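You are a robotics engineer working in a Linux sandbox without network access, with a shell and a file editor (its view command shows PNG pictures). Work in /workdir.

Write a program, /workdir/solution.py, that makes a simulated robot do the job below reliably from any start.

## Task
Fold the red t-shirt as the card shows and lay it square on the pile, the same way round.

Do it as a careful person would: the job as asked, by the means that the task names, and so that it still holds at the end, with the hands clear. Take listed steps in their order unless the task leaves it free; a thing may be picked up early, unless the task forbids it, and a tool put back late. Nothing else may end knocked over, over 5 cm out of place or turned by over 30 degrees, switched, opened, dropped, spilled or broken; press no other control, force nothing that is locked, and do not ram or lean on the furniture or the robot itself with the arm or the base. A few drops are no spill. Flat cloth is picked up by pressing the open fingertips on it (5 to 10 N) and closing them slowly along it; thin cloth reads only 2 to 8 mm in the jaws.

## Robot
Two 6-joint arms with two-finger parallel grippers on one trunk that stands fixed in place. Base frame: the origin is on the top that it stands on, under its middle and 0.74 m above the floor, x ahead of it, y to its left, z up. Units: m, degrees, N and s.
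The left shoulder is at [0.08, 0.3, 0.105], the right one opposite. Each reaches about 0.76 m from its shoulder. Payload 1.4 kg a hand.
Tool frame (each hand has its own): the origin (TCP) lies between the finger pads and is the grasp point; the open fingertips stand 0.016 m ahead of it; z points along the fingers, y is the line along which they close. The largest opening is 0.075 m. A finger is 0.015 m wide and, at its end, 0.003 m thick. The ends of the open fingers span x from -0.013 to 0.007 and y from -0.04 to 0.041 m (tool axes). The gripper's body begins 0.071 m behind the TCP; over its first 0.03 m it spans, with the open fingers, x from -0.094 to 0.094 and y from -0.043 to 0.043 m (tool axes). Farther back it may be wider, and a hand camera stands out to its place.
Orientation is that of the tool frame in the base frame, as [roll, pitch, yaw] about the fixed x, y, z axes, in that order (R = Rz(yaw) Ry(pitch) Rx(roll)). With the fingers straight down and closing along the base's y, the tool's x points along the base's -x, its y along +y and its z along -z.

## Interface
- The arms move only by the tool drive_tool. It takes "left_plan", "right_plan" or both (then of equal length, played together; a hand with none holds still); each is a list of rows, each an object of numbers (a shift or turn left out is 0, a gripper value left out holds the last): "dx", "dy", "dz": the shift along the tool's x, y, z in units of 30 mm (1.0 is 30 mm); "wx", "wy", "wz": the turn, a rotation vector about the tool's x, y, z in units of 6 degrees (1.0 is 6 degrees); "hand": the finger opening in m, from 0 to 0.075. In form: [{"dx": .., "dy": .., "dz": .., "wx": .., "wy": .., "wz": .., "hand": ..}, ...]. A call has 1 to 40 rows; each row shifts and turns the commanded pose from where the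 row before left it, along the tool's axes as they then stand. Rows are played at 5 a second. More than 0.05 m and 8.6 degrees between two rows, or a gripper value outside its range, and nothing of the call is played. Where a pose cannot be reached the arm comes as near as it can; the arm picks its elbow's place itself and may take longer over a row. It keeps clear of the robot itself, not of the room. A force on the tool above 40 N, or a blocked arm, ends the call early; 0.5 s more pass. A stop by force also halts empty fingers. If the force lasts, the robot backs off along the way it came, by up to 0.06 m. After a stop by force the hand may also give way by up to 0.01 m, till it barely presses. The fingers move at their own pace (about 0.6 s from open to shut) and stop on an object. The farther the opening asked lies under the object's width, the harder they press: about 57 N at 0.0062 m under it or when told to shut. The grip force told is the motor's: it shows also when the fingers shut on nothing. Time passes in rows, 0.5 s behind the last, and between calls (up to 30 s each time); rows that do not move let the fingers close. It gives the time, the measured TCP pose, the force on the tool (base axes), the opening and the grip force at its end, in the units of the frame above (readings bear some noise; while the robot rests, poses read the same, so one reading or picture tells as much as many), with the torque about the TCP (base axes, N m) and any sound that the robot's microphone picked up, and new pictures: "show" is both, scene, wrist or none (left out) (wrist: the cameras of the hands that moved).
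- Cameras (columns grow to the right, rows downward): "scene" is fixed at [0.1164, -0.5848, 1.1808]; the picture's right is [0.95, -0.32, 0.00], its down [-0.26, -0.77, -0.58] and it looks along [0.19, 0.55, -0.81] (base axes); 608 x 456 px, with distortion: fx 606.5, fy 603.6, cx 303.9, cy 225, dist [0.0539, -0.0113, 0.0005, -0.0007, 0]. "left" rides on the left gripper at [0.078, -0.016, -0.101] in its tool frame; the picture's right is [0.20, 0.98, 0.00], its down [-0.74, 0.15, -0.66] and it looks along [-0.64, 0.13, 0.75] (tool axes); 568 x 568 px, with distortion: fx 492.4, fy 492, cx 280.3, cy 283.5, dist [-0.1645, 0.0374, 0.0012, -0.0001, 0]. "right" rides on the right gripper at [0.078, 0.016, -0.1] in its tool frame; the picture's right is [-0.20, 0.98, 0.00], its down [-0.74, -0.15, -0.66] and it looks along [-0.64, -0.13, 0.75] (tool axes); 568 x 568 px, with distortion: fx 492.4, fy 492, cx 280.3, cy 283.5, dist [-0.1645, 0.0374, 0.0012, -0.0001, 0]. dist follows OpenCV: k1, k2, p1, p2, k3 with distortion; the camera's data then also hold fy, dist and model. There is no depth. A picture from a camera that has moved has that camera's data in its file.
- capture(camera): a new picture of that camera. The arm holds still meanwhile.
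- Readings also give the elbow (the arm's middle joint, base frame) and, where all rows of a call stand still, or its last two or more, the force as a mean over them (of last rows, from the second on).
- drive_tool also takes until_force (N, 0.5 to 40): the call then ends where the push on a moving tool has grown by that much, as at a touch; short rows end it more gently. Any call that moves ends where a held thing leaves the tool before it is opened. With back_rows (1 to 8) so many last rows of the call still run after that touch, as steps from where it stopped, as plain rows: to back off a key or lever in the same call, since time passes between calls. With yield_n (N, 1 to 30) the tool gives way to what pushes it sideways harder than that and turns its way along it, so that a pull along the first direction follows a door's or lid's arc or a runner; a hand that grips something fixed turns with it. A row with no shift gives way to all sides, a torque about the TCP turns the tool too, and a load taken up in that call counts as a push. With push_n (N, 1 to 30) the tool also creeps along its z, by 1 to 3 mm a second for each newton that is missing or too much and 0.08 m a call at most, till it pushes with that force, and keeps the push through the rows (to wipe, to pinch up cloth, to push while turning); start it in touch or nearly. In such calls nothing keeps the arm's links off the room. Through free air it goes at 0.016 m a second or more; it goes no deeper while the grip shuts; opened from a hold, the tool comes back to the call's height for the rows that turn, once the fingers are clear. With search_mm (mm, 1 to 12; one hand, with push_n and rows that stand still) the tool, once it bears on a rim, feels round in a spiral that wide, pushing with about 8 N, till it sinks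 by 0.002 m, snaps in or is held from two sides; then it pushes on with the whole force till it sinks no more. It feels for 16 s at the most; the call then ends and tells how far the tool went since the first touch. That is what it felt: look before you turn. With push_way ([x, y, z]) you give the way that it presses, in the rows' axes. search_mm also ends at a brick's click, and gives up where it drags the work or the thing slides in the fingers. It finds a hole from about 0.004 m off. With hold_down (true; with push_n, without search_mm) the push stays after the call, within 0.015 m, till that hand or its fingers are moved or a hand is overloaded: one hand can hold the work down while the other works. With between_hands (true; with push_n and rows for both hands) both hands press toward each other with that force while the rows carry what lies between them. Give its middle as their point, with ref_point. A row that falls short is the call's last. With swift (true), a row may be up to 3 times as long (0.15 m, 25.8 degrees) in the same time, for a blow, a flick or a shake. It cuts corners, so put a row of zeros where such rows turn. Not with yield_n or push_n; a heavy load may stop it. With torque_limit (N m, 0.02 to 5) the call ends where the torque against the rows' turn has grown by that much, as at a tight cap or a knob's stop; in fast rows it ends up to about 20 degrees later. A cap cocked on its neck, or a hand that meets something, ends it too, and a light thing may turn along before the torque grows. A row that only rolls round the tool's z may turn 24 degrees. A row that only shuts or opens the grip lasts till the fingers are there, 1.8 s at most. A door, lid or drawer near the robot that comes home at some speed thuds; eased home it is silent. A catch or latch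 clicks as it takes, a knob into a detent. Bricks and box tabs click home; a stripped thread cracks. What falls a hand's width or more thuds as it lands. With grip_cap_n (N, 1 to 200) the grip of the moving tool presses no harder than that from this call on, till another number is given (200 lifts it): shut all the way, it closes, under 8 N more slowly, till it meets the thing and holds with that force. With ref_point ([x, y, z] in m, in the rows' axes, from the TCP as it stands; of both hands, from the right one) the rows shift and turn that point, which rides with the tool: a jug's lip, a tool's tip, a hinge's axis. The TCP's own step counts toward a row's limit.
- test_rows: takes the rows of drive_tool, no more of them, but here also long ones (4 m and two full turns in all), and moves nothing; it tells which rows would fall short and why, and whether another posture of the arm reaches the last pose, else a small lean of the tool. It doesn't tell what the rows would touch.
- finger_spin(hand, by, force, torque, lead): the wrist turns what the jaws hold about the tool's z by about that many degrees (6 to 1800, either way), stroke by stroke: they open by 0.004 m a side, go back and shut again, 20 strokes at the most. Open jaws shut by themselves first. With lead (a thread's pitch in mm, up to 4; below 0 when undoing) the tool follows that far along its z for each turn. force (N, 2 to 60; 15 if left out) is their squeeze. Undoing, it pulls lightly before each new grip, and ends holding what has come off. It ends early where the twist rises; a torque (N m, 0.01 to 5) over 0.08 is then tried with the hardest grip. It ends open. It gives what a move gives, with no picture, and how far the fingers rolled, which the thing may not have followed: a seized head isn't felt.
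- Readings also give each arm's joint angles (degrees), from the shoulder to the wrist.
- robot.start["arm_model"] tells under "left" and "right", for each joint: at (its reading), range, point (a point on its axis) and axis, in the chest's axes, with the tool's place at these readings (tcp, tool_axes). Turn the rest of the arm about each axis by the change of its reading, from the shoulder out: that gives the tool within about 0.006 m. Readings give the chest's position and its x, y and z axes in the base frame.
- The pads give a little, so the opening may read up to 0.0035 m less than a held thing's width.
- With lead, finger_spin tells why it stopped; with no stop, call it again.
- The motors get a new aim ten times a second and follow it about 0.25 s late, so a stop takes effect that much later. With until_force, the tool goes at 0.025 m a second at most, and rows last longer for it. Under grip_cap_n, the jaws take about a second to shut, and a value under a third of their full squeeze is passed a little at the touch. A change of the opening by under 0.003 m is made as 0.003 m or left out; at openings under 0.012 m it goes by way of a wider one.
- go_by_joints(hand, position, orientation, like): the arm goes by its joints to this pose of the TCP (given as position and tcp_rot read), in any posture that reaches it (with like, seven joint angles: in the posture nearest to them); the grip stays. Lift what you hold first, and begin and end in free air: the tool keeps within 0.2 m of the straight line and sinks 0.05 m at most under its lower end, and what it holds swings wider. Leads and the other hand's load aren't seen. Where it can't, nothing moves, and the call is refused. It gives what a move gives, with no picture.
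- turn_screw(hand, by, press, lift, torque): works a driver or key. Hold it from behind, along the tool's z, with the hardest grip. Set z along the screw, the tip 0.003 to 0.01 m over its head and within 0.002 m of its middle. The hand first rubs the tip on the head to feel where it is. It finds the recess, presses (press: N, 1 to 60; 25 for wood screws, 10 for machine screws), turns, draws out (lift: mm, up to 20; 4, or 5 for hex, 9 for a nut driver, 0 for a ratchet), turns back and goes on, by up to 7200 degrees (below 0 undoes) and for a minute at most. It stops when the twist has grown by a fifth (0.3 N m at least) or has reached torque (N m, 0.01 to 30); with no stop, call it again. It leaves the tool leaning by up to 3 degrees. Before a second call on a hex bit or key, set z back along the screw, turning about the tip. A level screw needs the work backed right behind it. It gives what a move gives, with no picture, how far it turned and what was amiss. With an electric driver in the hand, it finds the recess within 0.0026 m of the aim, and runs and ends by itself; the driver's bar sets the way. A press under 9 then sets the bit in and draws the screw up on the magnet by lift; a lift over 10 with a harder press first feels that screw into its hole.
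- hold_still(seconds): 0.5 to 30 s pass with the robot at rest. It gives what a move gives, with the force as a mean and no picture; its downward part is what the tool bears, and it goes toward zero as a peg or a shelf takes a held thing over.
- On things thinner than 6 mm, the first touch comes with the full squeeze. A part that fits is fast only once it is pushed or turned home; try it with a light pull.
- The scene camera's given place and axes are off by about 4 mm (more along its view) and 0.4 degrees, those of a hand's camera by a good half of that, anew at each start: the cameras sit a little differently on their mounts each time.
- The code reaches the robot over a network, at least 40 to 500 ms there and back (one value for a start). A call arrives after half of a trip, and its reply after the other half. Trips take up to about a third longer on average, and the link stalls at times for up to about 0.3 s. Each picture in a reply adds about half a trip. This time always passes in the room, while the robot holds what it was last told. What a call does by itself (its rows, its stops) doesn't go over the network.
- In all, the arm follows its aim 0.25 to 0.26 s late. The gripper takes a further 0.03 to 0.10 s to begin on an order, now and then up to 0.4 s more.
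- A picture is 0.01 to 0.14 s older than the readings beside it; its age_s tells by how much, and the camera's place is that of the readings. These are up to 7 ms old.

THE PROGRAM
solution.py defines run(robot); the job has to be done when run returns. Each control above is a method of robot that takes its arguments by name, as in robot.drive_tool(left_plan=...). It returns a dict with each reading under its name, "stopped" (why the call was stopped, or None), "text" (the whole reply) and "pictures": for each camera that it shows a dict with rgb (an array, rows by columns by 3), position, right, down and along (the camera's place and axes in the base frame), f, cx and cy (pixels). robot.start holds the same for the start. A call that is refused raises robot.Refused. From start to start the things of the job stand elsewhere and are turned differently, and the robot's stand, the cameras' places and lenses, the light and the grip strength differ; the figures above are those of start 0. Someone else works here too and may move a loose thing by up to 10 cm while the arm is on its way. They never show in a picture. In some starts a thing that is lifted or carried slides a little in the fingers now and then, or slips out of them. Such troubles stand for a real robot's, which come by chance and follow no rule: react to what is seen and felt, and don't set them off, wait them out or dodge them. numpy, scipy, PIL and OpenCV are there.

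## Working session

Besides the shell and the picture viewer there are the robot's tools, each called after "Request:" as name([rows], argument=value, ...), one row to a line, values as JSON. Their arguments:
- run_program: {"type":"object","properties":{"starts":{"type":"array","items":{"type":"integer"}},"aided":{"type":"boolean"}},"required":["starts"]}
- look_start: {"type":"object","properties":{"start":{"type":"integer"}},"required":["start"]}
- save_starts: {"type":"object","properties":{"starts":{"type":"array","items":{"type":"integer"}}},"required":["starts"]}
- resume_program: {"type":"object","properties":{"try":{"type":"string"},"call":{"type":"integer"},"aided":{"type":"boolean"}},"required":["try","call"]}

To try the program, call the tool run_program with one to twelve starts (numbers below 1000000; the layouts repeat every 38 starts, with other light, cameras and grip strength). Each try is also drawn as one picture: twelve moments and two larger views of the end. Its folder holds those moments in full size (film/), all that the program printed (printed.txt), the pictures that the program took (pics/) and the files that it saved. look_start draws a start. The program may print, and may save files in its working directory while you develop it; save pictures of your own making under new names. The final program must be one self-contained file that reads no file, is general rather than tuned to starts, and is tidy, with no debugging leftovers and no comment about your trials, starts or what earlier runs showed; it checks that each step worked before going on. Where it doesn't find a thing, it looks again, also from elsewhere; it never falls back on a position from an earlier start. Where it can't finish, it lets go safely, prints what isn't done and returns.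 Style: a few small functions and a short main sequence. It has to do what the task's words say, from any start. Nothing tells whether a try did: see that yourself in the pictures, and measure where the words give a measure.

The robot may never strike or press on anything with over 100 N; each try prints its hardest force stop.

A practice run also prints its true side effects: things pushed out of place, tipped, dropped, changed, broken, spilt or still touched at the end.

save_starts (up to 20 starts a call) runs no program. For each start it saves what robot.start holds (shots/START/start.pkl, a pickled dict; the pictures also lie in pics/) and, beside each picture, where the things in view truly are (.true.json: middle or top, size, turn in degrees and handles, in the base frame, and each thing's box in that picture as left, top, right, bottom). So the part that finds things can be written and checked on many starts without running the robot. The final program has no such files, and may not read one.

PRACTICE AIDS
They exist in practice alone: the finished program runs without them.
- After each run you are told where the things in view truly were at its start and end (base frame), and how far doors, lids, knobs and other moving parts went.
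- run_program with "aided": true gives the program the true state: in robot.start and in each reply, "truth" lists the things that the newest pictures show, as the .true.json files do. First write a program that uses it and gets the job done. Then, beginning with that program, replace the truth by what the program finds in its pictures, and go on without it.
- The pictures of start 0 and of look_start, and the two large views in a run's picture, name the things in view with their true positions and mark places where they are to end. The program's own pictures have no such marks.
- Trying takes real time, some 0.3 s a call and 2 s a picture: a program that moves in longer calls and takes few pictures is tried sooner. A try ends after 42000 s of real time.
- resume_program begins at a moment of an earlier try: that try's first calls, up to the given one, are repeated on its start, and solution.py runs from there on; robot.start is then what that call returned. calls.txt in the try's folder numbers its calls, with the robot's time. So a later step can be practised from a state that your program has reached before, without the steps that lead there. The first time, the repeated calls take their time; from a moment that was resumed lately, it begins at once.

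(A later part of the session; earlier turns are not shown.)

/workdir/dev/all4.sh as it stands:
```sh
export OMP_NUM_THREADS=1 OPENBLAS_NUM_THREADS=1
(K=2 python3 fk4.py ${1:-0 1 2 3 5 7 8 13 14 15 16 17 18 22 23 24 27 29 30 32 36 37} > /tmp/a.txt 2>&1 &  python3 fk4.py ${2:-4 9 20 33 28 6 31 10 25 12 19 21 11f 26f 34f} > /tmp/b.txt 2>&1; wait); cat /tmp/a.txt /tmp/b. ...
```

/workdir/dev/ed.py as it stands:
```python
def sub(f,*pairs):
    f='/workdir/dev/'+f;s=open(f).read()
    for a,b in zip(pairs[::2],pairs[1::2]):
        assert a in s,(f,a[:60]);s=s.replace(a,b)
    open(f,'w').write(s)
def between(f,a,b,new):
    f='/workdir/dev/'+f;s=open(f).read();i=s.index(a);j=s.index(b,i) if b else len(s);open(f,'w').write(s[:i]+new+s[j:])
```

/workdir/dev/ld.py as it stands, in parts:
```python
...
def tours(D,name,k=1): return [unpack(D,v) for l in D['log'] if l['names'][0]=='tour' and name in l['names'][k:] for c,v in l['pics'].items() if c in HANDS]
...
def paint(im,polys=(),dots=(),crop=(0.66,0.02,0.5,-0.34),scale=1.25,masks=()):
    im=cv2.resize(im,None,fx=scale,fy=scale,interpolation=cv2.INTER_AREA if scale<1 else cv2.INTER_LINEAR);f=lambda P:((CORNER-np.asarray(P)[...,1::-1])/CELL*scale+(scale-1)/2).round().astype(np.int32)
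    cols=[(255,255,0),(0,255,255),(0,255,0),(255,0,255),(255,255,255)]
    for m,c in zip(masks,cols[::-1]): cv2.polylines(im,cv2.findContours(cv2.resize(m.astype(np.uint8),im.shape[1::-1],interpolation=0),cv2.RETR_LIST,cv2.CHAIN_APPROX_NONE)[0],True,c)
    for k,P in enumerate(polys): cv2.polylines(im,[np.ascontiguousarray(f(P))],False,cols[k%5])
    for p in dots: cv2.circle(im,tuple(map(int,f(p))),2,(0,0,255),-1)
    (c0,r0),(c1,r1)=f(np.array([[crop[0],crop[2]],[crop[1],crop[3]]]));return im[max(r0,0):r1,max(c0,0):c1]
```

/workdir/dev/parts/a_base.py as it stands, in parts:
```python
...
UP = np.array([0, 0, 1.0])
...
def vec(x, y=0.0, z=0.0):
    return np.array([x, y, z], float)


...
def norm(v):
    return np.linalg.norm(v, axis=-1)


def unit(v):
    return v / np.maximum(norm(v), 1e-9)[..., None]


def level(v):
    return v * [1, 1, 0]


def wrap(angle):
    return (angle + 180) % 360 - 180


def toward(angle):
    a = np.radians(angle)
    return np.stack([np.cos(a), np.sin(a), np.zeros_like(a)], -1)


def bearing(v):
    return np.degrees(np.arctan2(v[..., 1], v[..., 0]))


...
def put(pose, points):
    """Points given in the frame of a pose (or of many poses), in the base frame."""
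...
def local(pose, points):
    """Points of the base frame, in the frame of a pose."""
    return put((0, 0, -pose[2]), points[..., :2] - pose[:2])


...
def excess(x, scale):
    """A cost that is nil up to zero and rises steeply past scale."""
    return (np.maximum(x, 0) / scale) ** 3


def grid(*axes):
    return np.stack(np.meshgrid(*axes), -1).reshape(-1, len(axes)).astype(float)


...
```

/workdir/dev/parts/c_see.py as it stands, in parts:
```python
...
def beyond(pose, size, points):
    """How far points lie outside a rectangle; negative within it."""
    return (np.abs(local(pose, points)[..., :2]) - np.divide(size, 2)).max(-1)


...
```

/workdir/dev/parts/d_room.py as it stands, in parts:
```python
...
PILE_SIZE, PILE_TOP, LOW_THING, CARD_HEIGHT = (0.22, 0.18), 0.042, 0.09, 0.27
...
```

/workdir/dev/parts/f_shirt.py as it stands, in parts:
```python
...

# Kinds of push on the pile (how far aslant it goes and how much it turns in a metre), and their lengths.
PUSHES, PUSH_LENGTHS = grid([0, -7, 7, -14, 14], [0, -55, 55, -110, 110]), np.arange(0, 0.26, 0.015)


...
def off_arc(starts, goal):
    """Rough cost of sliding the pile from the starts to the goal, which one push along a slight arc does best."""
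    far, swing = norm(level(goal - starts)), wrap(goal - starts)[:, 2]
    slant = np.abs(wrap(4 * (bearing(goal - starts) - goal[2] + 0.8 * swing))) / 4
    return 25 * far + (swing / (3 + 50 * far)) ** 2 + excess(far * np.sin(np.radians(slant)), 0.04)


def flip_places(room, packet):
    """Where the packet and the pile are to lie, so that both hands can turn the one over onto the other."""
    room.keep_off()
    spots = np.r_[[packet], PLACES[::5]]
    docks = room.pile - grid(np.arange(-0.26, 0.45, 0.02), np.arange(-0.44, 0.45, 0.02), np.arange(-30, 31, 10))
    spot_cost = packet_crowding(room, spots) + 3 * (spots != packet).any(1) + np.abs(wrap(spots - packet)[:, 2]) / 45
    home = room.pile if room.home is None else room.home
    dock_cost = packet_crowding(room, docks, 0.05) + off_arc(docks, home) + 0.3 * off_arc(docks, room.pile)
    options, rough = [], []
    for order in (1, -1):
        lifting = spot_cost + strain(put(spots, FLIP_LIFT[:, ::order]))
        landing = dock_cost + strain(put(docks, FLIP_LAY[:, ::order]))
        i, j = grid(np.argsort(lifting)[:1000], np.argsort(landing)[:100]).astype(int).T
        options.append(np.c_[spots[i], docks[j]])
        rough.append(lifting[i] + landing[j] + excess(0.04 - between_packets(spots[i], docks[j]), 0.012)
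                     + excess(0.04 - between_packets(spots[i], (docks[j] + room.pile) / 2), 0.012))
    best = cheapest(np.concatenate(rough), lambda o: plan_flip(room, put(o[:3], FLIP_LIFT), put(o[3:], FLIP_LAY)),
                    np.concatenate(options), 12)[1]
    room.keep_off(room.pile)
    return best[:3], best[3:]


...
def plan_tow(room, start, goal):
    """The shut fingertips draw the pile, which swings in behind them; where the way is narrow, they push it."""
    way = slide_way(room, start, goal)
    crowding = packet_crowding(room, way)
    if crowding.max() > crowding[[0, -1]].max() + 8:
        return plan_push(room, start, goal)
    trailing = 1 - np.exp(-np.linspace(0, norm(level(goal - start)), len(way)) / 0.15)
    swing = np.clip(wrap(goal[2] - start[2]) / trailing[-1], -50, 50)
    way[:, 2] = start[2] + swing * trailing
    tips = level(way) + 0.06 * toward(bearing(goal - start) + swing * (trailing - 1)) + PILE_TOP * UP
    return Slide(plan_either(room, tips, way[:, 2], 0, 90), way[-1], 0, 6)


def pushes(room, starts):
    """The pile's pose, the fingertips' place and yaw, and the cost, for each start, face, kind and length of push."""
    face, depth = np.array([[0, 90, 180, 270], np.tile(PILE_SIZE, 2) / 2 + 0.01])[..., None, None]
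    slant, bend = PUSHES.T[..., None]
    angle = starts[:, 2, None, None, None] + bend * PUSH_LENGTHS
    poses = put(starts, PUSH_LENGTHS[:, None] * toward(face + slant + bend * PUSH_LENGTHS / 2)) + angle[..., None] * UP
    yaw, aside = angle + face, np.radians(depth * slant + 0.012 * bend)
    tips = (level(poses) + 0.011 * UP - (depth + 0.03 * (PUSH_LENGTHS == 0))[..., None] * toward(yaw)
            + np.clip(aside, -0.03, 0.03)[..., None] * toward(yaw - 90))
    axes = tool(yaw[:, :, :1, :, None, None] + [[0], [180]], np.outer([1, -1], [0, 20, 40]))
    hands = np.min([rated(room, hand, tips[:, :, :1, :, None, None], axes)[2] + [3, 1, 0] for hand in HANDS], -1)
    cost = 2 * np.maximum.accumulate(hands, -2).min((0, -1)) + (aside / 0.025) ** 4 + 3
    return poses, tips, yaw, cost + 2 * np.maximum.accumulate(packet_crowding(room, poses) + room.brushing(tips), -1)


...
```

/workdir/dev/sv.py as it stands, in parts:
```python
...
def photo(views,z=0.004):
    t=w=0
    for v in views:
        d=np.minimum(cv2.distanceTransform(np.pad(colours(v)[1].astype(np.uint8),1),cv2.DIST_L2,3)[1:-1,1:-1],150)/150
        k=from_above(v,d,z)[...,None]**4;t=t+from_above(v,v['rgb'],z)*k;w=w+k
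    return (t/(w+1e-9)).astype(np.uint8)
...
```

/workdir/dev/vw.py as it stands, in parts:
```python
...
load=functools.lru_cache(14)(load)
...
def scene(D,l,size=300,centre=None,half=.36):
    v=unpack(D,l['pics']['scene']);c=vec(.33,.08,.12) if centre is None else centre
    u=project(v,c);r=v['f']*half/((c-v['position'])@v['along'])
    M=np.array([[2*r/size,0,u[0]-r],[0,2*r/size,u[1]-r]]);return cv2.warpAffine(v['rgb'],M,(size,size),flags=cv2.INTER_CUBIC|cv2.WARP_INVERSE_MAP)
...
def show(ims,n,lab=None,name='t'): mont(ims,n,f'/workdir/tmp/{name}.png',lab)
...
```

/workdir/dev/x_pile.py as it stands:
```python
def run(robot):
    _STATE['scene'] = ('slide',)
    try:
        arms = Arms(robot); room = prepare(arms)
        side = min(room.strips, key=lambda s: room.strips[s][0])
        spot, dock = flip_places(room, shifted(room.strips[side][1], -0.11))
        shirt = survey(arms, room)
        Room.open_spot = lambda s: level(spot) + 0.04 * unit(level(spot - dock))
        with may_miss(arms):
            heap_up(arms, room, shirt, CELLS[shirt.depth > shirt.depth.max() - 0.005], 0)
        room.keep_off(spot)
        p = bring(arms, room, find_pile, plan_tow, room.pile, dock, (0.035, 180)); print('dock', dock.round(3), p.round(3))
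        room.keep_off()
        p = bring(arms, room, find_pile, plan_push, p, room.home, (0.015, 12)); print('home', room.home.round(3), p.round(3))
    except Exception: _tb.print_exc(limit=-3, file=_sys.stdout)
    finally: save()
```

```bash
cd /workdir/dev; cat > t47.py <<'E'
# pile history: per push, in the frame of the pushed face at the start
from vw import *
no=int(sys.argv[1]);I=lambda v:np.round(v).astype(int).tolist()
for s in map(int,sys.argv[2:]):
    D=load(f'{no:03d}_start{s}');log=D['log'];print('==',s)
    def at_(n,back=False):
        o={}
        for l in log[::-1] if back else log:
            if (l['n']<=n if back else l['n']>=n):
                for t in l['truth'] or []:
                    for c in ('blue','yellow'):
                        if c in t.get('name','') and l['pics']: o.setdefault(c,np.r_[t['centre'][:2],t['yaw']+90])
                if len(o)==2: return o
    for p in D['paths']:
        l=[l for l in log if l['n']==p['n']+1]
        if not l or 'bring' not in l[0]['names'] or p['tips'][1,0,2]<.005: continue
        e=next((l['n'] for l in log if l['n']>p['n']+2 and l['names'][0]=='park'),None);o=e and at_(e);a=at_(p['n']+1,True)
        if not o: continue
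        T=p['tips'][1:-2,0];f=a['blue'].copy();f[2]+=90*round(wrap(bearing(f-T[0])-f[2])/90)
        rel=lambda c:I(np.r_[(local(f,o[c])-local(f,a[c]))[:2]*1e3,wrap(o[c][2]-a[c][2])])
        print(' #%d'%p['n'],p['hands'][0][0],'tow ' if T[0,2]>.03 else 'push','face',int(f[2]-a['blue'][2]),I(local(f,T[0])[:2]*1e3),I(local(f,T[-1])[:2]*1e3),'blue',rel('blue'),'yel',rel('yellow'),'at',I(o['blue']*[1e3,1e3,1]),'y-b',I((o['yellow']-o['blue'])*[1e3,1e3,1]))
E
python t47.py 37 193 195 206 192 210 194 216 224 201; grep -h plan_push ../runs/037_start{193,195,206,192,210,194}/notes.txt | cut -c1-150
```

```text
== 193
 #65 l tow  face -90 [-60, 17] [-339, -160] blue [-276, -135, 35] yel [-286, -131, 36] at [394, 184, 154] y-b [-8, 11, -2]
 #85 l push face -90 [-126, 12] [92, 42] blue [163, -33, -27] yel [157, -29, -25] at [495, 316, 127] y-b [-14, 7, 0]
 #100 l push face -90 [-128, -22] [33, 11] blue [137, 6, -3] yel [139, 5, -3] at [601, 403, 124] y-b [-12, 8, 0]
== 195
 #47 l tow  face 180 [-66, 10] [-125, 30] blue [-52, 15, 0] yel [-51, 15, 0] at [446, 434, 126] y-b [5, 16, -3]
 #81 l tow  face -90 [-65, -3] [-226, -151] blue [11, 0, 0] yel [6, 1, 0] at [455, 441, 126] y-b [0, 13, -3]
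 #91 l tow  face -90 [-65, -2] [-238, -150] blue [-175, -121, 20] yel [-189, -121, 20] at [385, 240, 146] y-b [-12, 5, -3]
 #111 l push face -90 [-133, 10] [65, 57] blue [160, -16, -23] yel [164, -17, -20] at [488, 364, 123] y-b [-9, 7, 0]
== 206
 #65 l tow  face -90 [-62, 6] [-229, -100] blue [-166, -78, 21] yel [-171, -76, 21] at [386, 244, 156] y-b [-7, 12, -3]
 #85 l push face -90 [-129, 1] [86, 50] blue [168, -30, -23] yel [160, -27, -20] at [482, 385, 133] y-b [-13, 6, 0]
== 192
 #49 l tow  face -90 [-53, -7] [-97, -15] blue [-42, -14, 0] yel [-42, -15, 0] at [563, 377, 105] y-b [3, 7, -2]
 #83 l tow  face -90 [-54, 4] [-274, -169] blue [-224, -137, 31] yel [-226, -129, 30] at [382, 187, 136] y-b [-1, 14, -3]
 #103 l push face -90 [-123, -7] [74, 45] blue [150, -16, -20] yel [140, -14, -17] at [498, 284, 116] y-b [-10, 8, 0]
 #116 l push face -90 [-122, -26] [53, 13] blue [146, 14, -2] yel [143, 13, -3] at [623, 360, 114] y-b [-12, 6, -1]
== 210
 #69 l tow  face -90 [-58, 4] [-412, 69] blue [-354, 57, -8] yel [-358, 59, -9] at [394, 222, 154] y-b [-8, 10, -3]
 #91 l push face -90 [-128, 0] [112, 5] blue [208, 14, 11] yel [201, 10, 9] at [473, 415, 165] y-b [-8, 2, -5]
 #106 l push face -90 [-128, 28] [48, -5] blue [150, -21, -1] yel [142, -17, 2] at [532, 554, 164] y-b [-14, -4, -2]
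== 194
 #67 l tow  face -90 [-62, 7] [-240, 111] blue [-180, 86, -18] yel [-182, 91, -18] at [428, 216, 151] y-b [-10, 10, -3]
 #87 l push face -90 [-133, 15] [90, -29] blue [188, -10, 7] yel [161, -12, 8] at [528, 376, 158] y-b [-22, -15, -2]
== 216
 #67 r tow  face -90 [-61, -5] [-498, -28] blue [-419, -29, -13] yel [-398, -32, -10] at [311, -182, -32] y-b [-4, -27, 0]
 #87 r push face -90 [-131, -31] [90, -26] blue [167, 41, 22] yel [138, 45, 22] at [257, -345, -10] y-b [15, -5, 0]
 #106 r push face -90 [-131, 11] [142, 13] blue [242, -27, -21] yel [219, -27, -14] at [188, -579, -31] y-b [19, 18, 7]
== 224
 #71 r tow  face -180 [-53, -2] [-439, -244] blue [-389, -206, 28] yel [-388, -214, 29] at [365, -113, 63] y-b [6, 3, -2]
 #91 l push face -180 [-140, -12] [115, -7] blue [227, 23, 6] yel [211, 24, 10] at [282, -326, 69] y-b [14, 17, 2]
 #108 r push face 180 [-146, 12] [108, 17] blue [221, -44, -15] yel [228, -44, -14] at [162, -517, 54] y-b [11, 11, 3]
== 201
 #73 r tow  face -90 [-63, 18] [-491, -119] blue [-281, -77, 12] yel [-228, -49, 16] at [238, -257, -13] y-b [7, -66, 1]
 #105 r tow  face -90 [-63, 17] [-215, 11] blue [-3, 1, 3] yel [2, -1, 1] at [240, -254, -10] y-b [4, -71, -1]
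 #137 r tow  face -90 [-63, 14] [-211, 17] blue [2, -1, 0] yel [3, 1, 0] at [239, -256, -10] y-b [5, -72, -1]
 #169 r tow  face -90 [-63, 15] [-213, 18] blue [2, 0, 0] yel [2, 0, 0] at [239, -258, -10] y-b [5, -72, -1]
 #201 r tow  face -90 [-63, 13] [-215, 18] blue [2, -1, 0] yel [2, 0, 0] at [238, -260, -10] y-b [6, -72, -1]
 #233 r tow  face -90 [-64, 14] [-217, 18] blue [3, 1, 1] yel [3, 0, 0] at [238, -263, -9] y-b [5, -72, -2]
 #265 r tow  face -90 [-64, 14] [-220, 21] blue [3, -1, 0] yel [3, 0, 1] at [237, -266, -9] y-b [6, -72, -1]
 #297 r tow  face -90 [-64, 14] [-223, 21] blue [3, -1, 1] yel [3, 0, 0] at [236, -269, -8] y-b [7, -72, -2]
    plan_push<bring [0.391, 0.189, 155.479] [0.565, 0.445, 120.23] [0.474, 0.349, 135.679]
    plan_push<bring [0.495, 0.319, 127.205] [0.565, 0.445, 120.23] [0.579, 0.424, 127.205]
    plan_push<bring [0.595, 0.412, 125.962] [0.565, 0.445, 120.23] None
    plan_push<bring [0.373, 0.244, 146.442] [0.455, 0.385, 126.962] [0.452, 0.389, 128.292]
    plan_push<bring [0.477, 0.368, 123.951] [0.455, 0.385, 126.962] None
    plan_push<bring [0.383, 0.247, 156.529] [0.443, 0.42, 135.851] [0.442, 0.416, 136.729]
    plan_push<bring [0.478, 0.389, 133.833] [0.443, 0.42, 135.851] None
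    plan_push<bring [0.387, 0.191, 137.991] [0.605, 0.406, 106.479] [0.487, 0.323, 119.841]
    plan_push<bring [0.504, 0.288, 116.849] [0.605, 0.406, 106.479] [0.618, 0.386, 116.849]
    plan_push<bring [0.628, 0.365, 115.053] [0.605, 0.406, 106.479] None
    plan_push<bring [0.392, 0.225, 155.132] [0.552, 0.545, 163.668] [0.481, 0.416, 155.132]
    plan_push<bring [0.468, 0.419, 165.987] [0.552, 0.545, 163.668] [0.539, 0.551, 165.987]
    plan_push<bring [0.526, 0.558, 164.998] [0.552, 0.545, 163.668] None
    plan_push<bring [0.423, 0.215, 152.086] [0.538, 0.375, 169.313] [0.539, 0.372, 162.811]
    plan_push<bring [0.52, 0.376, 159.263] [0.538, 0.375, 169.313] None
```

```bash
cd /workdir/dev; cat vw.py | head -40; cat t33.py; cat t40.py; cat harness.py | head -70
```

```text
from ld import *
from util import project
from t7 import crop,mark
import functools
load=functools.lru_cache(14)(load)
def looks(D):
    """groups of tour pictures between manipulations: dict(n, what, views(packed), truth, after)"""
    out=[];last='start'
    for l in D['log']:
        if l['names'][0]=='tour':
            if 'calibrate' in l['names'] or 'find_pile' in l['names']: continue
            if not out or out[-1]['closed']: out.append(dict(n=l['n'],after=last,views=[],closed=False,truth=None))
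            out[-1]['views']+=[v for c,v in l['pics'].items() if c in HANDS]
            for t in l['truth'] or []:
                if t.get('name','').startswith('red'): out[-1]['truth']=t
        elif 'tour' not in l['names']:
            if out: out[-1]['closed']=True
            for k in ('lay_by_corners','lay_by_hem','lay_over','fold_second_side','fold_hem','slide','turn_over','pat','take_off'):
                if k in l['names']: last=k.replace('lay_by_','').replace('fold_','')
    return out
def top(D,L,z=.004,box_=(.62,.0,.48,-.3),scale=.8,paths=True):
    V=[unpack(D,v) for v in L['views']];P=[p for p in D.get('paths',[]) if p['n']>=L['n']][:1]
    return paint(photo(V,z),[P[0]['tips'][1:-2,i] for i in range(len(P[0]['hands']))] if P and paths else [],P[0]['tips'][1] if P and paths else [],crop=box_,scale=scale)
def scene(D,l,size=300,centre=None,half=.36):
    v=unpack(D,l['pics']['scene']);c=vec(.33,.08,.12) if centre is None else centre
    u=project(v,c);r=v['f']*half/((c-v['position'])@v['along'])
    M=np.array([[2*r/size,0,u[0]-r],[0,2*r/size,u[1]-r]]);return cv2.warpAffine(v['rgb'],M,(size,size),flags=cv2.INTER_CUBIC|cv2.WARP_INVERSE_MAP)
def runs(no): return sorted([p.split('/')[-1] for p in glob.glob(f'/workdir/runs/{no:03d}_start*')],key=lambda s:int(s.split('start')[1]))
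def show(ims,n,lab=None,name='t'): mont(ims,n,f'/workdir/tmp/{name}.png',lab)
def sheet(D,L,box_=(.55,.0,.42,-.28),scale=.85,z=.004,truth=True):
    V=[unpack(D,v) for v in L['views']];t=L['truth'];K=np.array(t['own_corners']+[t['neck']]) if t and truth else [];P=[p for p in D.get('paths',[]) if p['n']>=L['n']][:1]
    return paint(photo(V,z),[put(np.r_[g[:2],0],box(.012,.012)) for g in (P[0]['tips'][1] if P else [])],dots=K,crop=box_,scale=scale)
def table(no,rows,n=4,**k):
    ims=[];lab=[]
    for s,ks in rows:
        D=load(f'{no:03d}_start{s}');L=looks(D)
        for i in ks: ims.append(sheet(D,L[i],**k));lab.append('%d %d %s'%(s,i,L[i]['after']))
    show(ims,n,lab)
def near(D,L,half=.17,z=.012,ang=None,res=.001):
    V=[unpack(D,v) for v in L['views']];t=L['truth'];K=np.array(t['own_corners']+[t['neck']]);c=np.array(t['centre']);g=np.r_[c[:2],bearing(K[4]-c) if ang is None else ang]
from vw import *
ims=[]
for s in map(int,sys.argv[2:]):
    D=load('%03d_start%d'%(int(sys.argv[1]),s));V=tours(D,'calibrate');P=D['paths'][-1];R=D['room']
    ims.append(paint(photo(V,0,2),[P['tips'][1:-2,i] for i in range(len(P['hands']))],P['tips'][-3],crop=(.8,-.1,.75,-.6),scale=.9,masks=[R['free'],R['fixed']>0]))
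    ims.append(scene(D,[l for l in D['log'] if 'scene' in l['pics']][-1],405,half=.5))
show(ims,2)
# scene frames between two looks: run start:look ...
from vw import *
no=int(sys.argv[1]);n=int(sys.argv[2]);ims=[];lab=[]
for a in sys.argv[3:]:
    s,k=map(int,a.split(':'));D=load(f'{no:03d}_start{s}');Ls=looks(D);a,b=Ls[k]['n'],Ls[k+1]['n'] if k+1<len(Ls) else 1e9
    F=[l for l in D['log'] if a<=l['n']<b and 'scene' in l['pics']][:n]
    ims+=[scene(D,l,300,vec(.36,.08,.14),.33) for l in F];lab+=['%d #%d'%(s,l['n']) for l in F];ims+=[ims[0]*0]*(n-len(F));lab+=['']*(n-len(F))
show(ims,n,lab)


# ==== development harness (not part of the final program) ====
import os as _os, pickle as _pickle, sys as _sys, time as _time, traceback as _tb
_KNOWN = {h + '_' + k for h in HANDS for k in ('position', 'tcp_rot', 'contact_force', 'mean force', 'ft_torque', 'opening', 'grasp_force', 'joint angles', 'elbow')} | {'time_s', 'chest position', 'chest axes', 'head pan, tilt'}
_LOG = []; _FILE = [None]; _STATE = {}
def note(*a):
    if _FILE[0] is None: _FILE[0] = open('notes.txt', 'w')
    print(*[np.round(x, 3).tolist() if isinstance(x, (np.ndarray, float, np.floating)) else x for x in a], file=_FILE[0], flush=True)
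def _pack(v): return {**v, 'rgb': cv2.imencode('.jpg', v['rgb'], [cv2.IMWRITE_JPEG_QUALITY, 93, cv2.IMWRITE_JPEG_SAMPLING_FACTOR, cv2.IMWRITE_JPEG_SAMPLING_FACTOR_444])[1], 'unhidden': None}
class Spy:
    def __init__(s, robot): s.r = robot; s.start = robot.start; s.Refused = robot.Refused; s.n = 0
    def drive_tool(s, **k):
        f = _sys._getframe(2); names = []
        while f and len(names) < 4:
            if not f.f_code.co_name.startswith(('<', '_')) and f.f_code.co_name not in ('travel', 'tries', 'go', 'play') and f.f_code.co_name not in names: names.append(f.f_code.co_name)
            f = f.f_back
        if names[0] in _STATE.get('scene', ()) and names[:2] != ['park', 'tour']: k['show'] = 'both' if k['show'] == 'wrist' else 'scene'
        t = _time.time(); r = s.r.drive_tool(**k); s.n += 1; A = _STATE['arms']; A.reply = r
        hands = [h for h in HANDS if h + '_plan' in k]
        extra = [l[:220] for l in r['text'].split('\n') if l and l.split(':')[0].strip() not in _KNOWN and 'joints allow' not in l and 'so far' not in l]
        note('#%d' % s.n, '<'.join(names[:3]), 't=%.0f real=%.0f rows=%d%s' % (r['time_s'], _time.time() - t, len(k[hands[0] + '_plan']), 'S' * k['swift']),
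             *['%s%s e%s F%s o%.4f' % (h[0], np.round(A.pose(h)[0] * 1e3).astype(int).tolist(), np.round((A.pose(h)[0] - posed(h, A.q[h], A.errors[h])[0]) * 1e3).astype(int).tolist(), np.round(r[h + '_contact_force']).astype(int).tolist(), r[h + '_opening']) for h in hands], *extra)
        if extra: print('#%d' % s.n, names[:2], *[e[:150] for e in extra])
        _LOG.append(dict(n=s.n, names=names, time=r['time_s'], truth=r.get('truth'), pics={c: _pack(A.view(c) if c in HANDS else p) for c, p in r['pictures'].items()},
                         tips={h: A.pose(h) for h in HANDS}, state=_pickle.dumps({a: getattr(A, a) for a in ('q', 'sent', 'way', 'push', 'errors')})))
        return r
    def go_by_joints(s, **k):
        r = s.r.go_by_joints(**k); s.n += 1; note('#%d anchor' % s.n, k['hand']); return r
_init = Arms.__init__
def _spied(s, robot): _STATE['arms'] = s; _init(s, Spy(robot))
Arms.__init__ = _spied
def save():
    A = _STATE['arms']
    _pickle.dump(dict(log=_LOG, optics=A.optics, errors=A.errors, **{k: v for k, v in _STATE.items() if k != 'arms'}), open('log.pkl', 'wb'))
def start_no(): return int(_os.getcwd().split('start')[-1].split('_')[0])
def resumed(robot, run):
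    A = Arms(robot); D = _pickle.load(open(f'/workdir/runs/{run}/log.pkl', 'rb'))
    e = min(D['log'], key=lambda l: abs(l['time'] - robot.start['time_s'])); print('resumed at', e['n'], e['names'], e['time'], robot.start['time_s'])
    for k, v in _pickle.loads(e['state']).items(): setattr(A, k, v)
    A.optics = D['optics']; A.robot.n = e['n']; return A, D
```

```bash
cd /workdir/dev; cat > t61.py <<'E'
from vw import *
ims=[]
for a in sys.argv[2:]:
    s,n=map(int,a.split(':'));D=load('%03d_start%d'%(int(sys.argv[1]),s));V=tours(D,'calibrate');P=[p for p in D['paths'] if p['n']==n][0];R=D['room'];c=P['tips'][-3,0]
    ims.append(paint(photo(V,0,2),[P['tips'][1:-2,0]],P['tips'][-3],crop=(.65,-.1,.1,-.75) if P['tips'][1,0,1]<-.03 else (.65,-.1,.7,-.15),scale=1,masks=[R['free']]))
    F=[l for l in D['log'] if 'scene' in l['pics'] and n<l['n']<n+13 and l['names'][0]=='slide']
    ims+=[scene(D,F[k],375,(P['tips'][1,0]+c)/2,half=.28) for k in (len(F)//3,2*len(F)//3,-2)]
    d=unit(level(c-P['tips'][1,0]));h=P['hands'][0]
    print(a,[(int(1e3*l['tips'][h][0][2]),int(np.degrees(np.arcsin(l['tips'][h][1][:,2]@d))),int(np.degrees(np.arcsin(l['tips'][h][1][2,1])))) for l in F[:-1]])
show(ims,4)
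E
python t61.py 37 201:73 216:67 194:87 216:106; grep -E "^#(7[5-9]|8[0-3]) " ../runs/037_start201/notes.txt | cut -c1-110
```

```text
201:73 [(37, 0, 0), (38, 0, 0), (37, 0, 0), (37, -2, -2), (37, -1, -1), (33, -1, -1), (31, -1, -1), (30, -1, -1)]
216:67 [(37, 0, 0), (38, 0, 0), (38, 0, 0), (36, -1, -1), (36, -2, -2), (36, -2, -3), (36, -3, -3), (35, -4, -4)]
194:87 [(9, 22, -1), (13, 11, -1), (15, 10, -1), (18, 25, 2), (21, 25, 2)]
216:106 [(16, 24, 1), (17, 24, -1), (18, 11, 0), (20, 26, -1), (21, 26, -1)]
#75 press_on<bring<run t=193 real=1 rows=5 r[230, -493, 38] e[-2, 2, -4] F[1, -1, 2] o0.0000
#76 slide<bring<run t=195 real=3 rows=4 r[234, -443, 37] e[-2, -1, -5] F[2, -3, 2] o0.0000
#77 slide<bring<run t=196 real=2 rows=3 r[238, -392, 38] e[-2, -2, -4] F[2, -2, 1] o0.0000
#78 slide<bring<run t=198 real=3 rows=3 r[243, -342, 37] e[-4, -3, -5] F[-5, 0, 0] o0.0000
#79 slide<bring<run t=199 real=2 rows=3 r[251, -292, 37] e[-4, -3, -5] F[-4, -2, 0] o0.0000
#80 slide<bring<run t=201 real=3 rows=4 r[259, -231, 37] e[-3, -3, -4] F[1, -1, 1] o0.0000
#81 slide<bring<run t=202 real=2 rows=4 r[267, -173, 34] e[-4, -5, -8] F[-1, -1, -1] o0.0000
#82 slide<bring<run t=204 real=2 rows=4 r[278, -111, 32] e[-2, -3, -10] F[-3, -2, -2] o0.0000
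#83 slide<bring<run t=205 real=1 rows=4 r[288, -53, 31] e[0, -5, -11] F[-3, -5, -2] o0.0000
```

View /workdir/tmp/t.png

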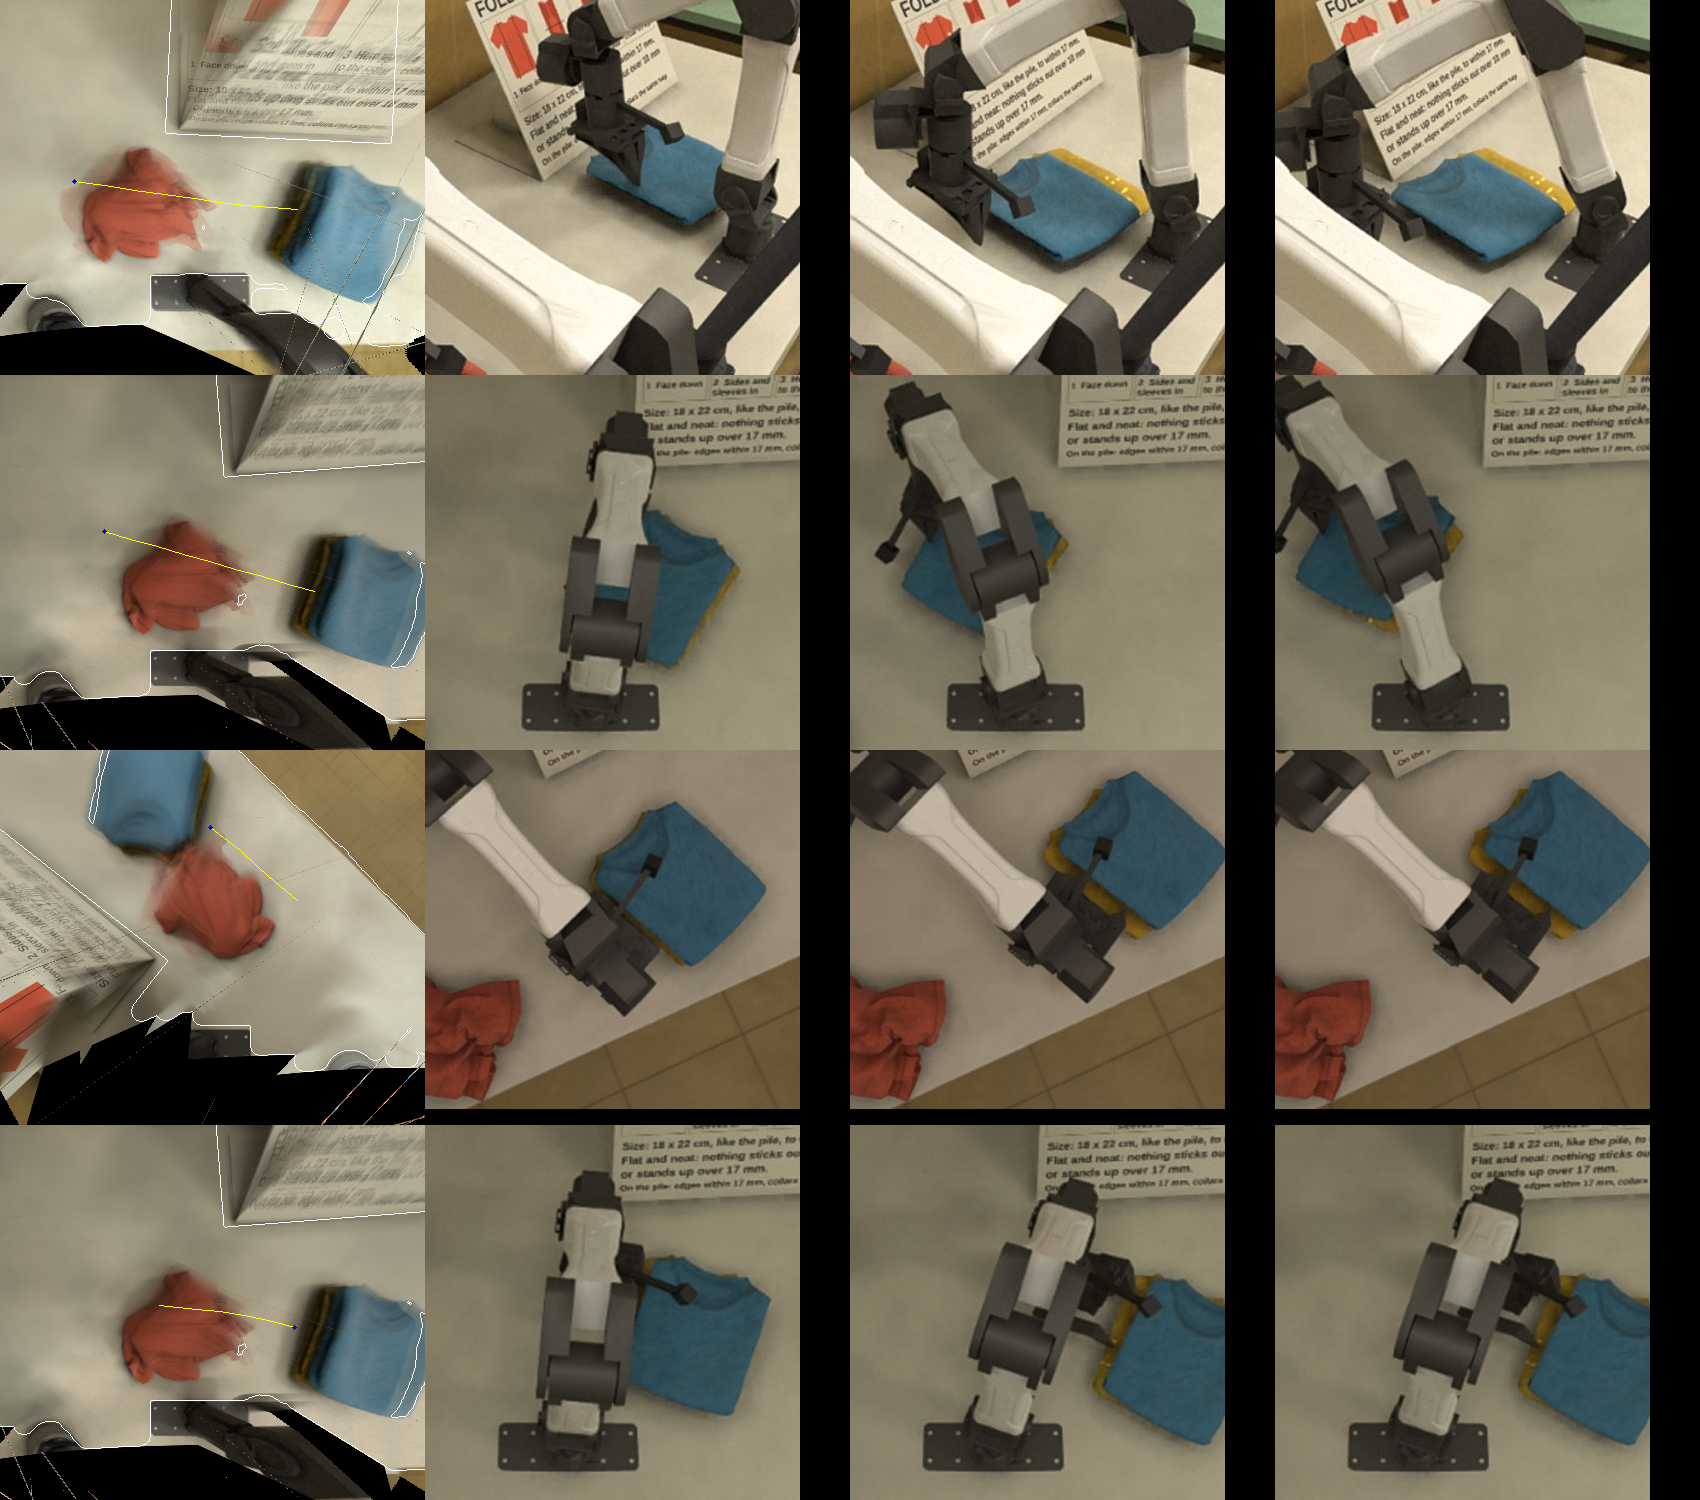

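```bash
cd /workdir/dev; cat > t62.py <<'E'
from vw import *
I=lambda v:np.round(v).astype(int).tolist()
for a in sys.argv[1:]:
    no,s,n=map(int,a.split(':'));D=load('%03d_start%d'%(no,s));P=[p for p in D['paths'] if p['n']==n][0];h=P['hands'][0];print(a)
    for l in D['log']:
        if 'scene' in l['pics'] and n<l['n']<n+12 and l['names'][0]=='slide':
            o={c:np.r_[t['centre'],t['yaw']+90] for t in l['truth'] for c in ('blue','yellow') if c in t['name']}
            if len(o)==2:
                y=o['yellow'];g=y[[0,1,3]]
                print('  yel',I(y*[1e3,1e3,1e3,1]),'b-y',I((o['blue']-y)*[1e3,1e3,1e3,1]),'tip-b',I((l['tips'][h][0]-o['blue'][:3])*1e3),'plate',int(1e3*beyond(g,PILE_SIZE,np.linspace(vec(.1,-.4),vec(.1,-.2),40)).min()))
print({k:v for k,v in troom.LY[11].items() if 'yellow' in k or 'card' in k})
E
python t62.py 37:201:73 37:216:67 37:224:71 36:163:211 36:186:186 | cut -c1-700; grep -h "slide<" ../runs/037_start{193,195,206,192,210,194,216,224}/notes.txt | grep "o0.07" | sed -E 's/.* [lr]\[(-?[0-9]+), (-?[0-9]+), (-?[0-9]+)\].*/\3/' | tr '\n' ' ' | sed -E 's/ 1[0-9][0-9] /\n/g'
```

```text
37:201:73
  yel [203, -508, 10, -23] b-y [-6, 8, 20, 3] tip-b [37, 57, 7] plate 27
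  yel [215, -468, 10, -17] b-y [-7, 13, 20, 2] tip-b [30, 63, 8] plate 19
  yel [232, -403, 10, -13] b-y [-5, 38, 25, 4] tip-b [24, 73, 2] plate 19
  yel [243, -348, 10, -11] b-y [-6, 41, 22, 3] tip-b [22, 76, 5] plate 20
  yel [245, -323, 10, -12] b-y [-6, 67, 24, -1] tip-b [28, 83, 0] plate 15
  yel [245, -323, 10, -12] b-y [-7, 66, 21, -1] tip-b [40, 146, 1] plate 15
  yel [245, -323, 10, -12] b-y [-7, 66, 21, -1] tip-b [50, 204, 0] plate 15
  yel [245, -323, 10, -12] b-y [-7, 66, 21, -1] tip-b [50, 209, 113] plate 15
37:216:67
  yel [217, -546, 10, -27] b-y [-4, 6, 20, 3] tip-b [17, 62, 8] plate 60
  yel [226, -497, 10, -30] b-y [-3, 8, 20, 3] tip-b [21, 64, 8] plate 47
  yel [238, -449, 10, -32] b-y [-3, 8, 21, 3] tip-b [25, 66, 8] plate 32
  yel [247, -409, 10, -32] b-y [-2, 10, 20, 2] tip-b [27, 75, 7] plate 19
  yel [262, -359, 10, -32] b-y [-3, 10, 20, 3] tip-b [27, 76, 6] plate 16
  yel [276, -310, 10, -32] b-y [-3, 10, 20, 2] tip-b [27, 76, 7] plate 26
  yel [291, -261, 10, -32] b-y [-2, 11, 20, 2] tip-b [26, 77, 6] plate 37
  yel [304, -215, 17, -32] b-y [-1, 14, 28, 3] tip-b [26, 77, -10] plate 46
  yel [307, -209, 10, -32] b-y [4, 27, 21, 0] tip-b [29, 71, 111] plate 48
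37:224:71
  yel [201, -472, 10, 41] b-y [-11, 2, 19, 3] tip-b [36, 43, 11] plate 30
  yel [226, -433, 10, 48] b-y [-9, -1, 19, 2] tip-b [31, 49, 10] plate 25
  yel [255, -394, 10, 52] b-y [-9, -1, 19, 3] tip-b [27, 51, 10] plate 28
  yel [282, -355, 10, 55] b-y [-8, -2, 19, 3] tip-b [25, 53, 10] plate 33
  yel [302, -297, 10, 57] b-y [-7, -3, 19, 3] tip-b [23, 55, 10] plate 48
  yel [318, -243, 10, 59] b-y [-6, -3, 19, 3] tip-b [20, 56, 10] plate 62
  yel [339, -185, 10, 60] b-y [-7, -4, 19, 3] tip-b [20, 57, 10] plate 78
  yel [361, -126, 10, 61] b-y [-6, -3, 19, 3] tip-b [18, 57, 9] plate 94
  yel [371, -110, 10, 61] b-y [-6, -3, 21, 2] tip-b [21, 57, 110] plate 103
36:163:211
  yel [203, -502, 10, -30] b-y [-4, 7, 20, 3] tip-b [20, 56, 7] plate 30
  yel [206, -489, 12, -29] b-y [5, 44, 25, 1] tip-b [20, 59, -2] plate 25
  yel [206, -490, 10, -29] b-y [8, 64, 21, -2] tip-b [31, 96, 3] plate 26
  yel [206, -490, 10, -29] b-y [8, 64, 21, -2] tip-b [42, 152, 5] plate 26
  yel [206, -490, 10, -29] b-y [8, 64, 21, -2] tip-b [45, 206, 1] plate 26
  yel [206, -490, 10, -29] b-y [8, 64, 21, -2] tip-b [48, 261, 1] plate 26
  yel [206, -490, 10, -29] b-y [8, 64, 21, -2] tip-b [51, 314, 0] plate 26
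  yel [206, -490, 10, -29] b-y [8, 64, 21, -2] tip-b [52, 368, -2] plate 26
36:186:186
  yel [195, -472, 10, 32] b-y [-11, 4, 19, 2] tip-b [13, 58, 10] plate 21
  yel [221, -431, 10, 32] b-y [-12, 4, 19, 2] tip-b [14, 59, 10] plate 0
  yel [250, -388, 10, 35] b-y [-11, 4, 19, 2] tip-b [11, 60, 11] plate 7
  yel [277, -344, 10, 35] b-y [-11, 3, 19, 2] tip-b [11, 61, 10] plate 25
  yel [287, -302, 10, 35] b-y [-11, 3, 19, 2] tip-b [11, 61, 10] plate 33
  yel [294, -260, 10, 35] b-y [-11, 4, 19, 3] tip-b [10, 61, 10] plate 38
  yel [300, -219, 10, 35] b-y [-11, 4, 19, 3] tip-b [10, 61, 10] plate 42
  yel [308, -176, 10, 36] b-y [-11, 4, 19, 2] tip-b [9, 62, 10] plate 72
  yel [315, -160, 10, 35] b-y [-11, 4, 21, 3] tip-b [14, 64, 111] plate 89
{'folding card': {'name': 'folding card', 'centre': [0.471, -0.475, 0.133], 'size': [0.42, 0.193, 0.265], 'yaw': -93.0, 'tilt': 0, 'foot_top_z': [0.0, 0.265]}, 'folded yellow t-shirt': {'name': 'folded yellow t-shirt', 'centre': [0.193, -0.55, 0.01], 'size': [0.189, 0.229, 0.021], 'yaw': -118.0, 'tilt': 0, 'foot_top_z': [-0.002, 0.022]}}
206 11 15 15 18 20
206 7 9 8 9 7
206 201
10 10 11 11 10
197 202 11 9 9 10 9
202 209 210 8 10 11 12 13
210 9 9 8 9 9
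210 204 9 9 10 14 16
204 10 12 11 8 13
204 202 10 13 16 18 22
202 207 11 9 13 14 16
204 16 17 18 21 22
202
10 13 15 19 25
194 6 9 7 11 10
201 
```

```bash
cd /workdir/dev; cat > /tmp/e.py <<'E'
from ed import *
sub('parts/f_shirt.py','''# Kinds of push on the pile (how far aslant it goes and how much it turns in a metre), and their lengths.
PUSHES, PUSH_LENGTHS = grid([0, -7, 7, -14, 14], [0, -55, 55, -110, 110]), np.arange(0, 0.26, 0.015)
''','''# How much a push may turn the pile in a metre, and how long it may be.
PUSH_BENDS, PUSH_LENGTHS = np.arange(-180, 181, 30)[:, None], np.arange(0, 0.19, 0.012)
''',
'0.8 * swing))) / 4','swing / 2))) / 4',
'(swing / (3 + 50 * far)) ** 2 + excess(far * np.sin(np.radians(slant)), 0.04)','(swing / (3 + 80 * far)) ** 4 + excess(far * np.sin(np.radians(slant)), 0.02)',
'np.arange(-30, 31, 10))','np.arange(-40, 41, 10))',
'''    """The shut fingertips draw the pile, which swings in behind them; where the way is narrow, they push it."""''',
'''    """The shut fingertips draw the pile from near its middle, lest it tip; where the way is narrow, they push it."""''',
'''    trailing = 1 - np.exp(-np.linspace(0, norm(level(goal - start)), len(way)) / 0.15)
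    swing = np.clip(wrap(goal[2] - start[2]) / trailing[-1], -50, 50)
    way[:, 2] = start[2] + swing * trailing
    tips = level(way) + 0.06 * toward(bearing(goal - start) + swing * (trailing - 1)) + PILE_TOP * UP
''','''    tips = level(way) + 0.035 * toward(bearing(goal - start) + way[:, 2] - way[-1, 2]) + PILE_TOP * UP
''',
'''for each start, face, kind and length of push."""''','''for each start, face, bend and length of push."""''',
'''    slant, bend = PUSHES.T[..., None]
    angle = starts[:, 2, None, None, None] + bend * PUSH_LENGTHS
    poses = put(starts, PUSH_LENGTHS[:, None] * toward(face + slant + bend * PUSH_LENGTHS / 2)) + angle[..., None] * UP
    yaw, aside = angle + face, np.radians(depth * slant + 0.012 * bend)
    tips = (level(poses) + 0.011 * UP - (depth + 0.03 * (PUSH_LENGTHS == 0))[..., None] * toward(yaw)
            + np.clip(aside, -0.03, 0.03)[..., None] * toward(yaw - 90))
''','''    swing = PUSH_BENDS * PUSH_LENGTHS
    yaw = starts[:, 2, None, None, None] + face + swing
    poses = put(starts, PUSH_LENGTHS[:, None] * toward(face + swing / 2)) + (yaw - face)[..., None] * UP
    tips = (level(poses) + 0.004 * UP - (depth + 0.03 * (PUSH_LENGTHS == 0))[..., None] * toward(yaw)
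            + 0.00006 * PUSH_BENDS[..., None] * toward(yaw - 90))
''','+ (aside / 0.025) ** 4 + 3','+ (PUSH_BENDS / 130) ** 4 + (PUSH_LENGTHS / 0.09) ** 4 + 3')
E
PYTHONPATH=. python /tmp/e.py && timeout 570 bash all4.sh "3 5 16 2 0 13" "21 20 4 11f 26f 34f"
```

```text
 3 10 11 L0.41 9 8 1 11 0 1T0.27,30 56F p 3 p 2 p 1 end 10 6 
 5 0T0.04,0 13 16 L0.41 9 10 1 35 0 0T0.16,20 66F p 2 p 2 end 0 5 | ROOMl9:press -6 | ROOMl9:pinch -6 
 16 10 11 L0.41 5 4 1 13 0 0T0.16,20 62F p 2 p 3 end 6 7 
 2 7 9 L0.41 7 7 1 12 0 3T0.30,40 60F p 3 p 2 p 4 end 3 7 
 0 3T0.09,0 8 12 L0.41 6 4 1 12 0 0T0.14,10 55F p 2 end 12 -1 
 13 8 11 L0.41 6 5 1 16 0 2T0.28,30 57F p 2 p 3 p 2 end 10 4 
 21 5T0.06,0 7 11 L0.41 4 3 1 12 0 1T0.31,10 56F p 3 p 2 p 3 end 2 -2 
 20 16 21 L0.41 4 4 1 23 0 2T0.33,-10 58F p 3 p 2 p 1 end 6 0 
 4 84 17 L0.41 13 16 1 39 0 1T0.18,-20 57F p 3 p 3 end 11 -7 
 11f 13 11 L0.41 5 3 21 0 p p 6T0.16,18 0T0.45,30 57F p 6 p 2 p 3 p 2 p 3 end 6 2 
 26f 11 8 L0.41 4 1 17 0 0T0.46,10 53F p 4 p 3 p 3 p 3 p 2 end 3 2 | ARMS4:press -5 | ARMS4:pinch -5 
 34f 10 10 L0.41 7 2 13 0T0.37,40 87F p 5 p 4 p 7 end 2 6 
```

```bash
cd /workdir/dev; sed -i 's/\[1,0,2\]<.005/[1,0,2]<.002/' t47.py; cat parts/*.py harness.py x_log.py x_pile.py > ../solution.py
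```

```text
(no output)
```

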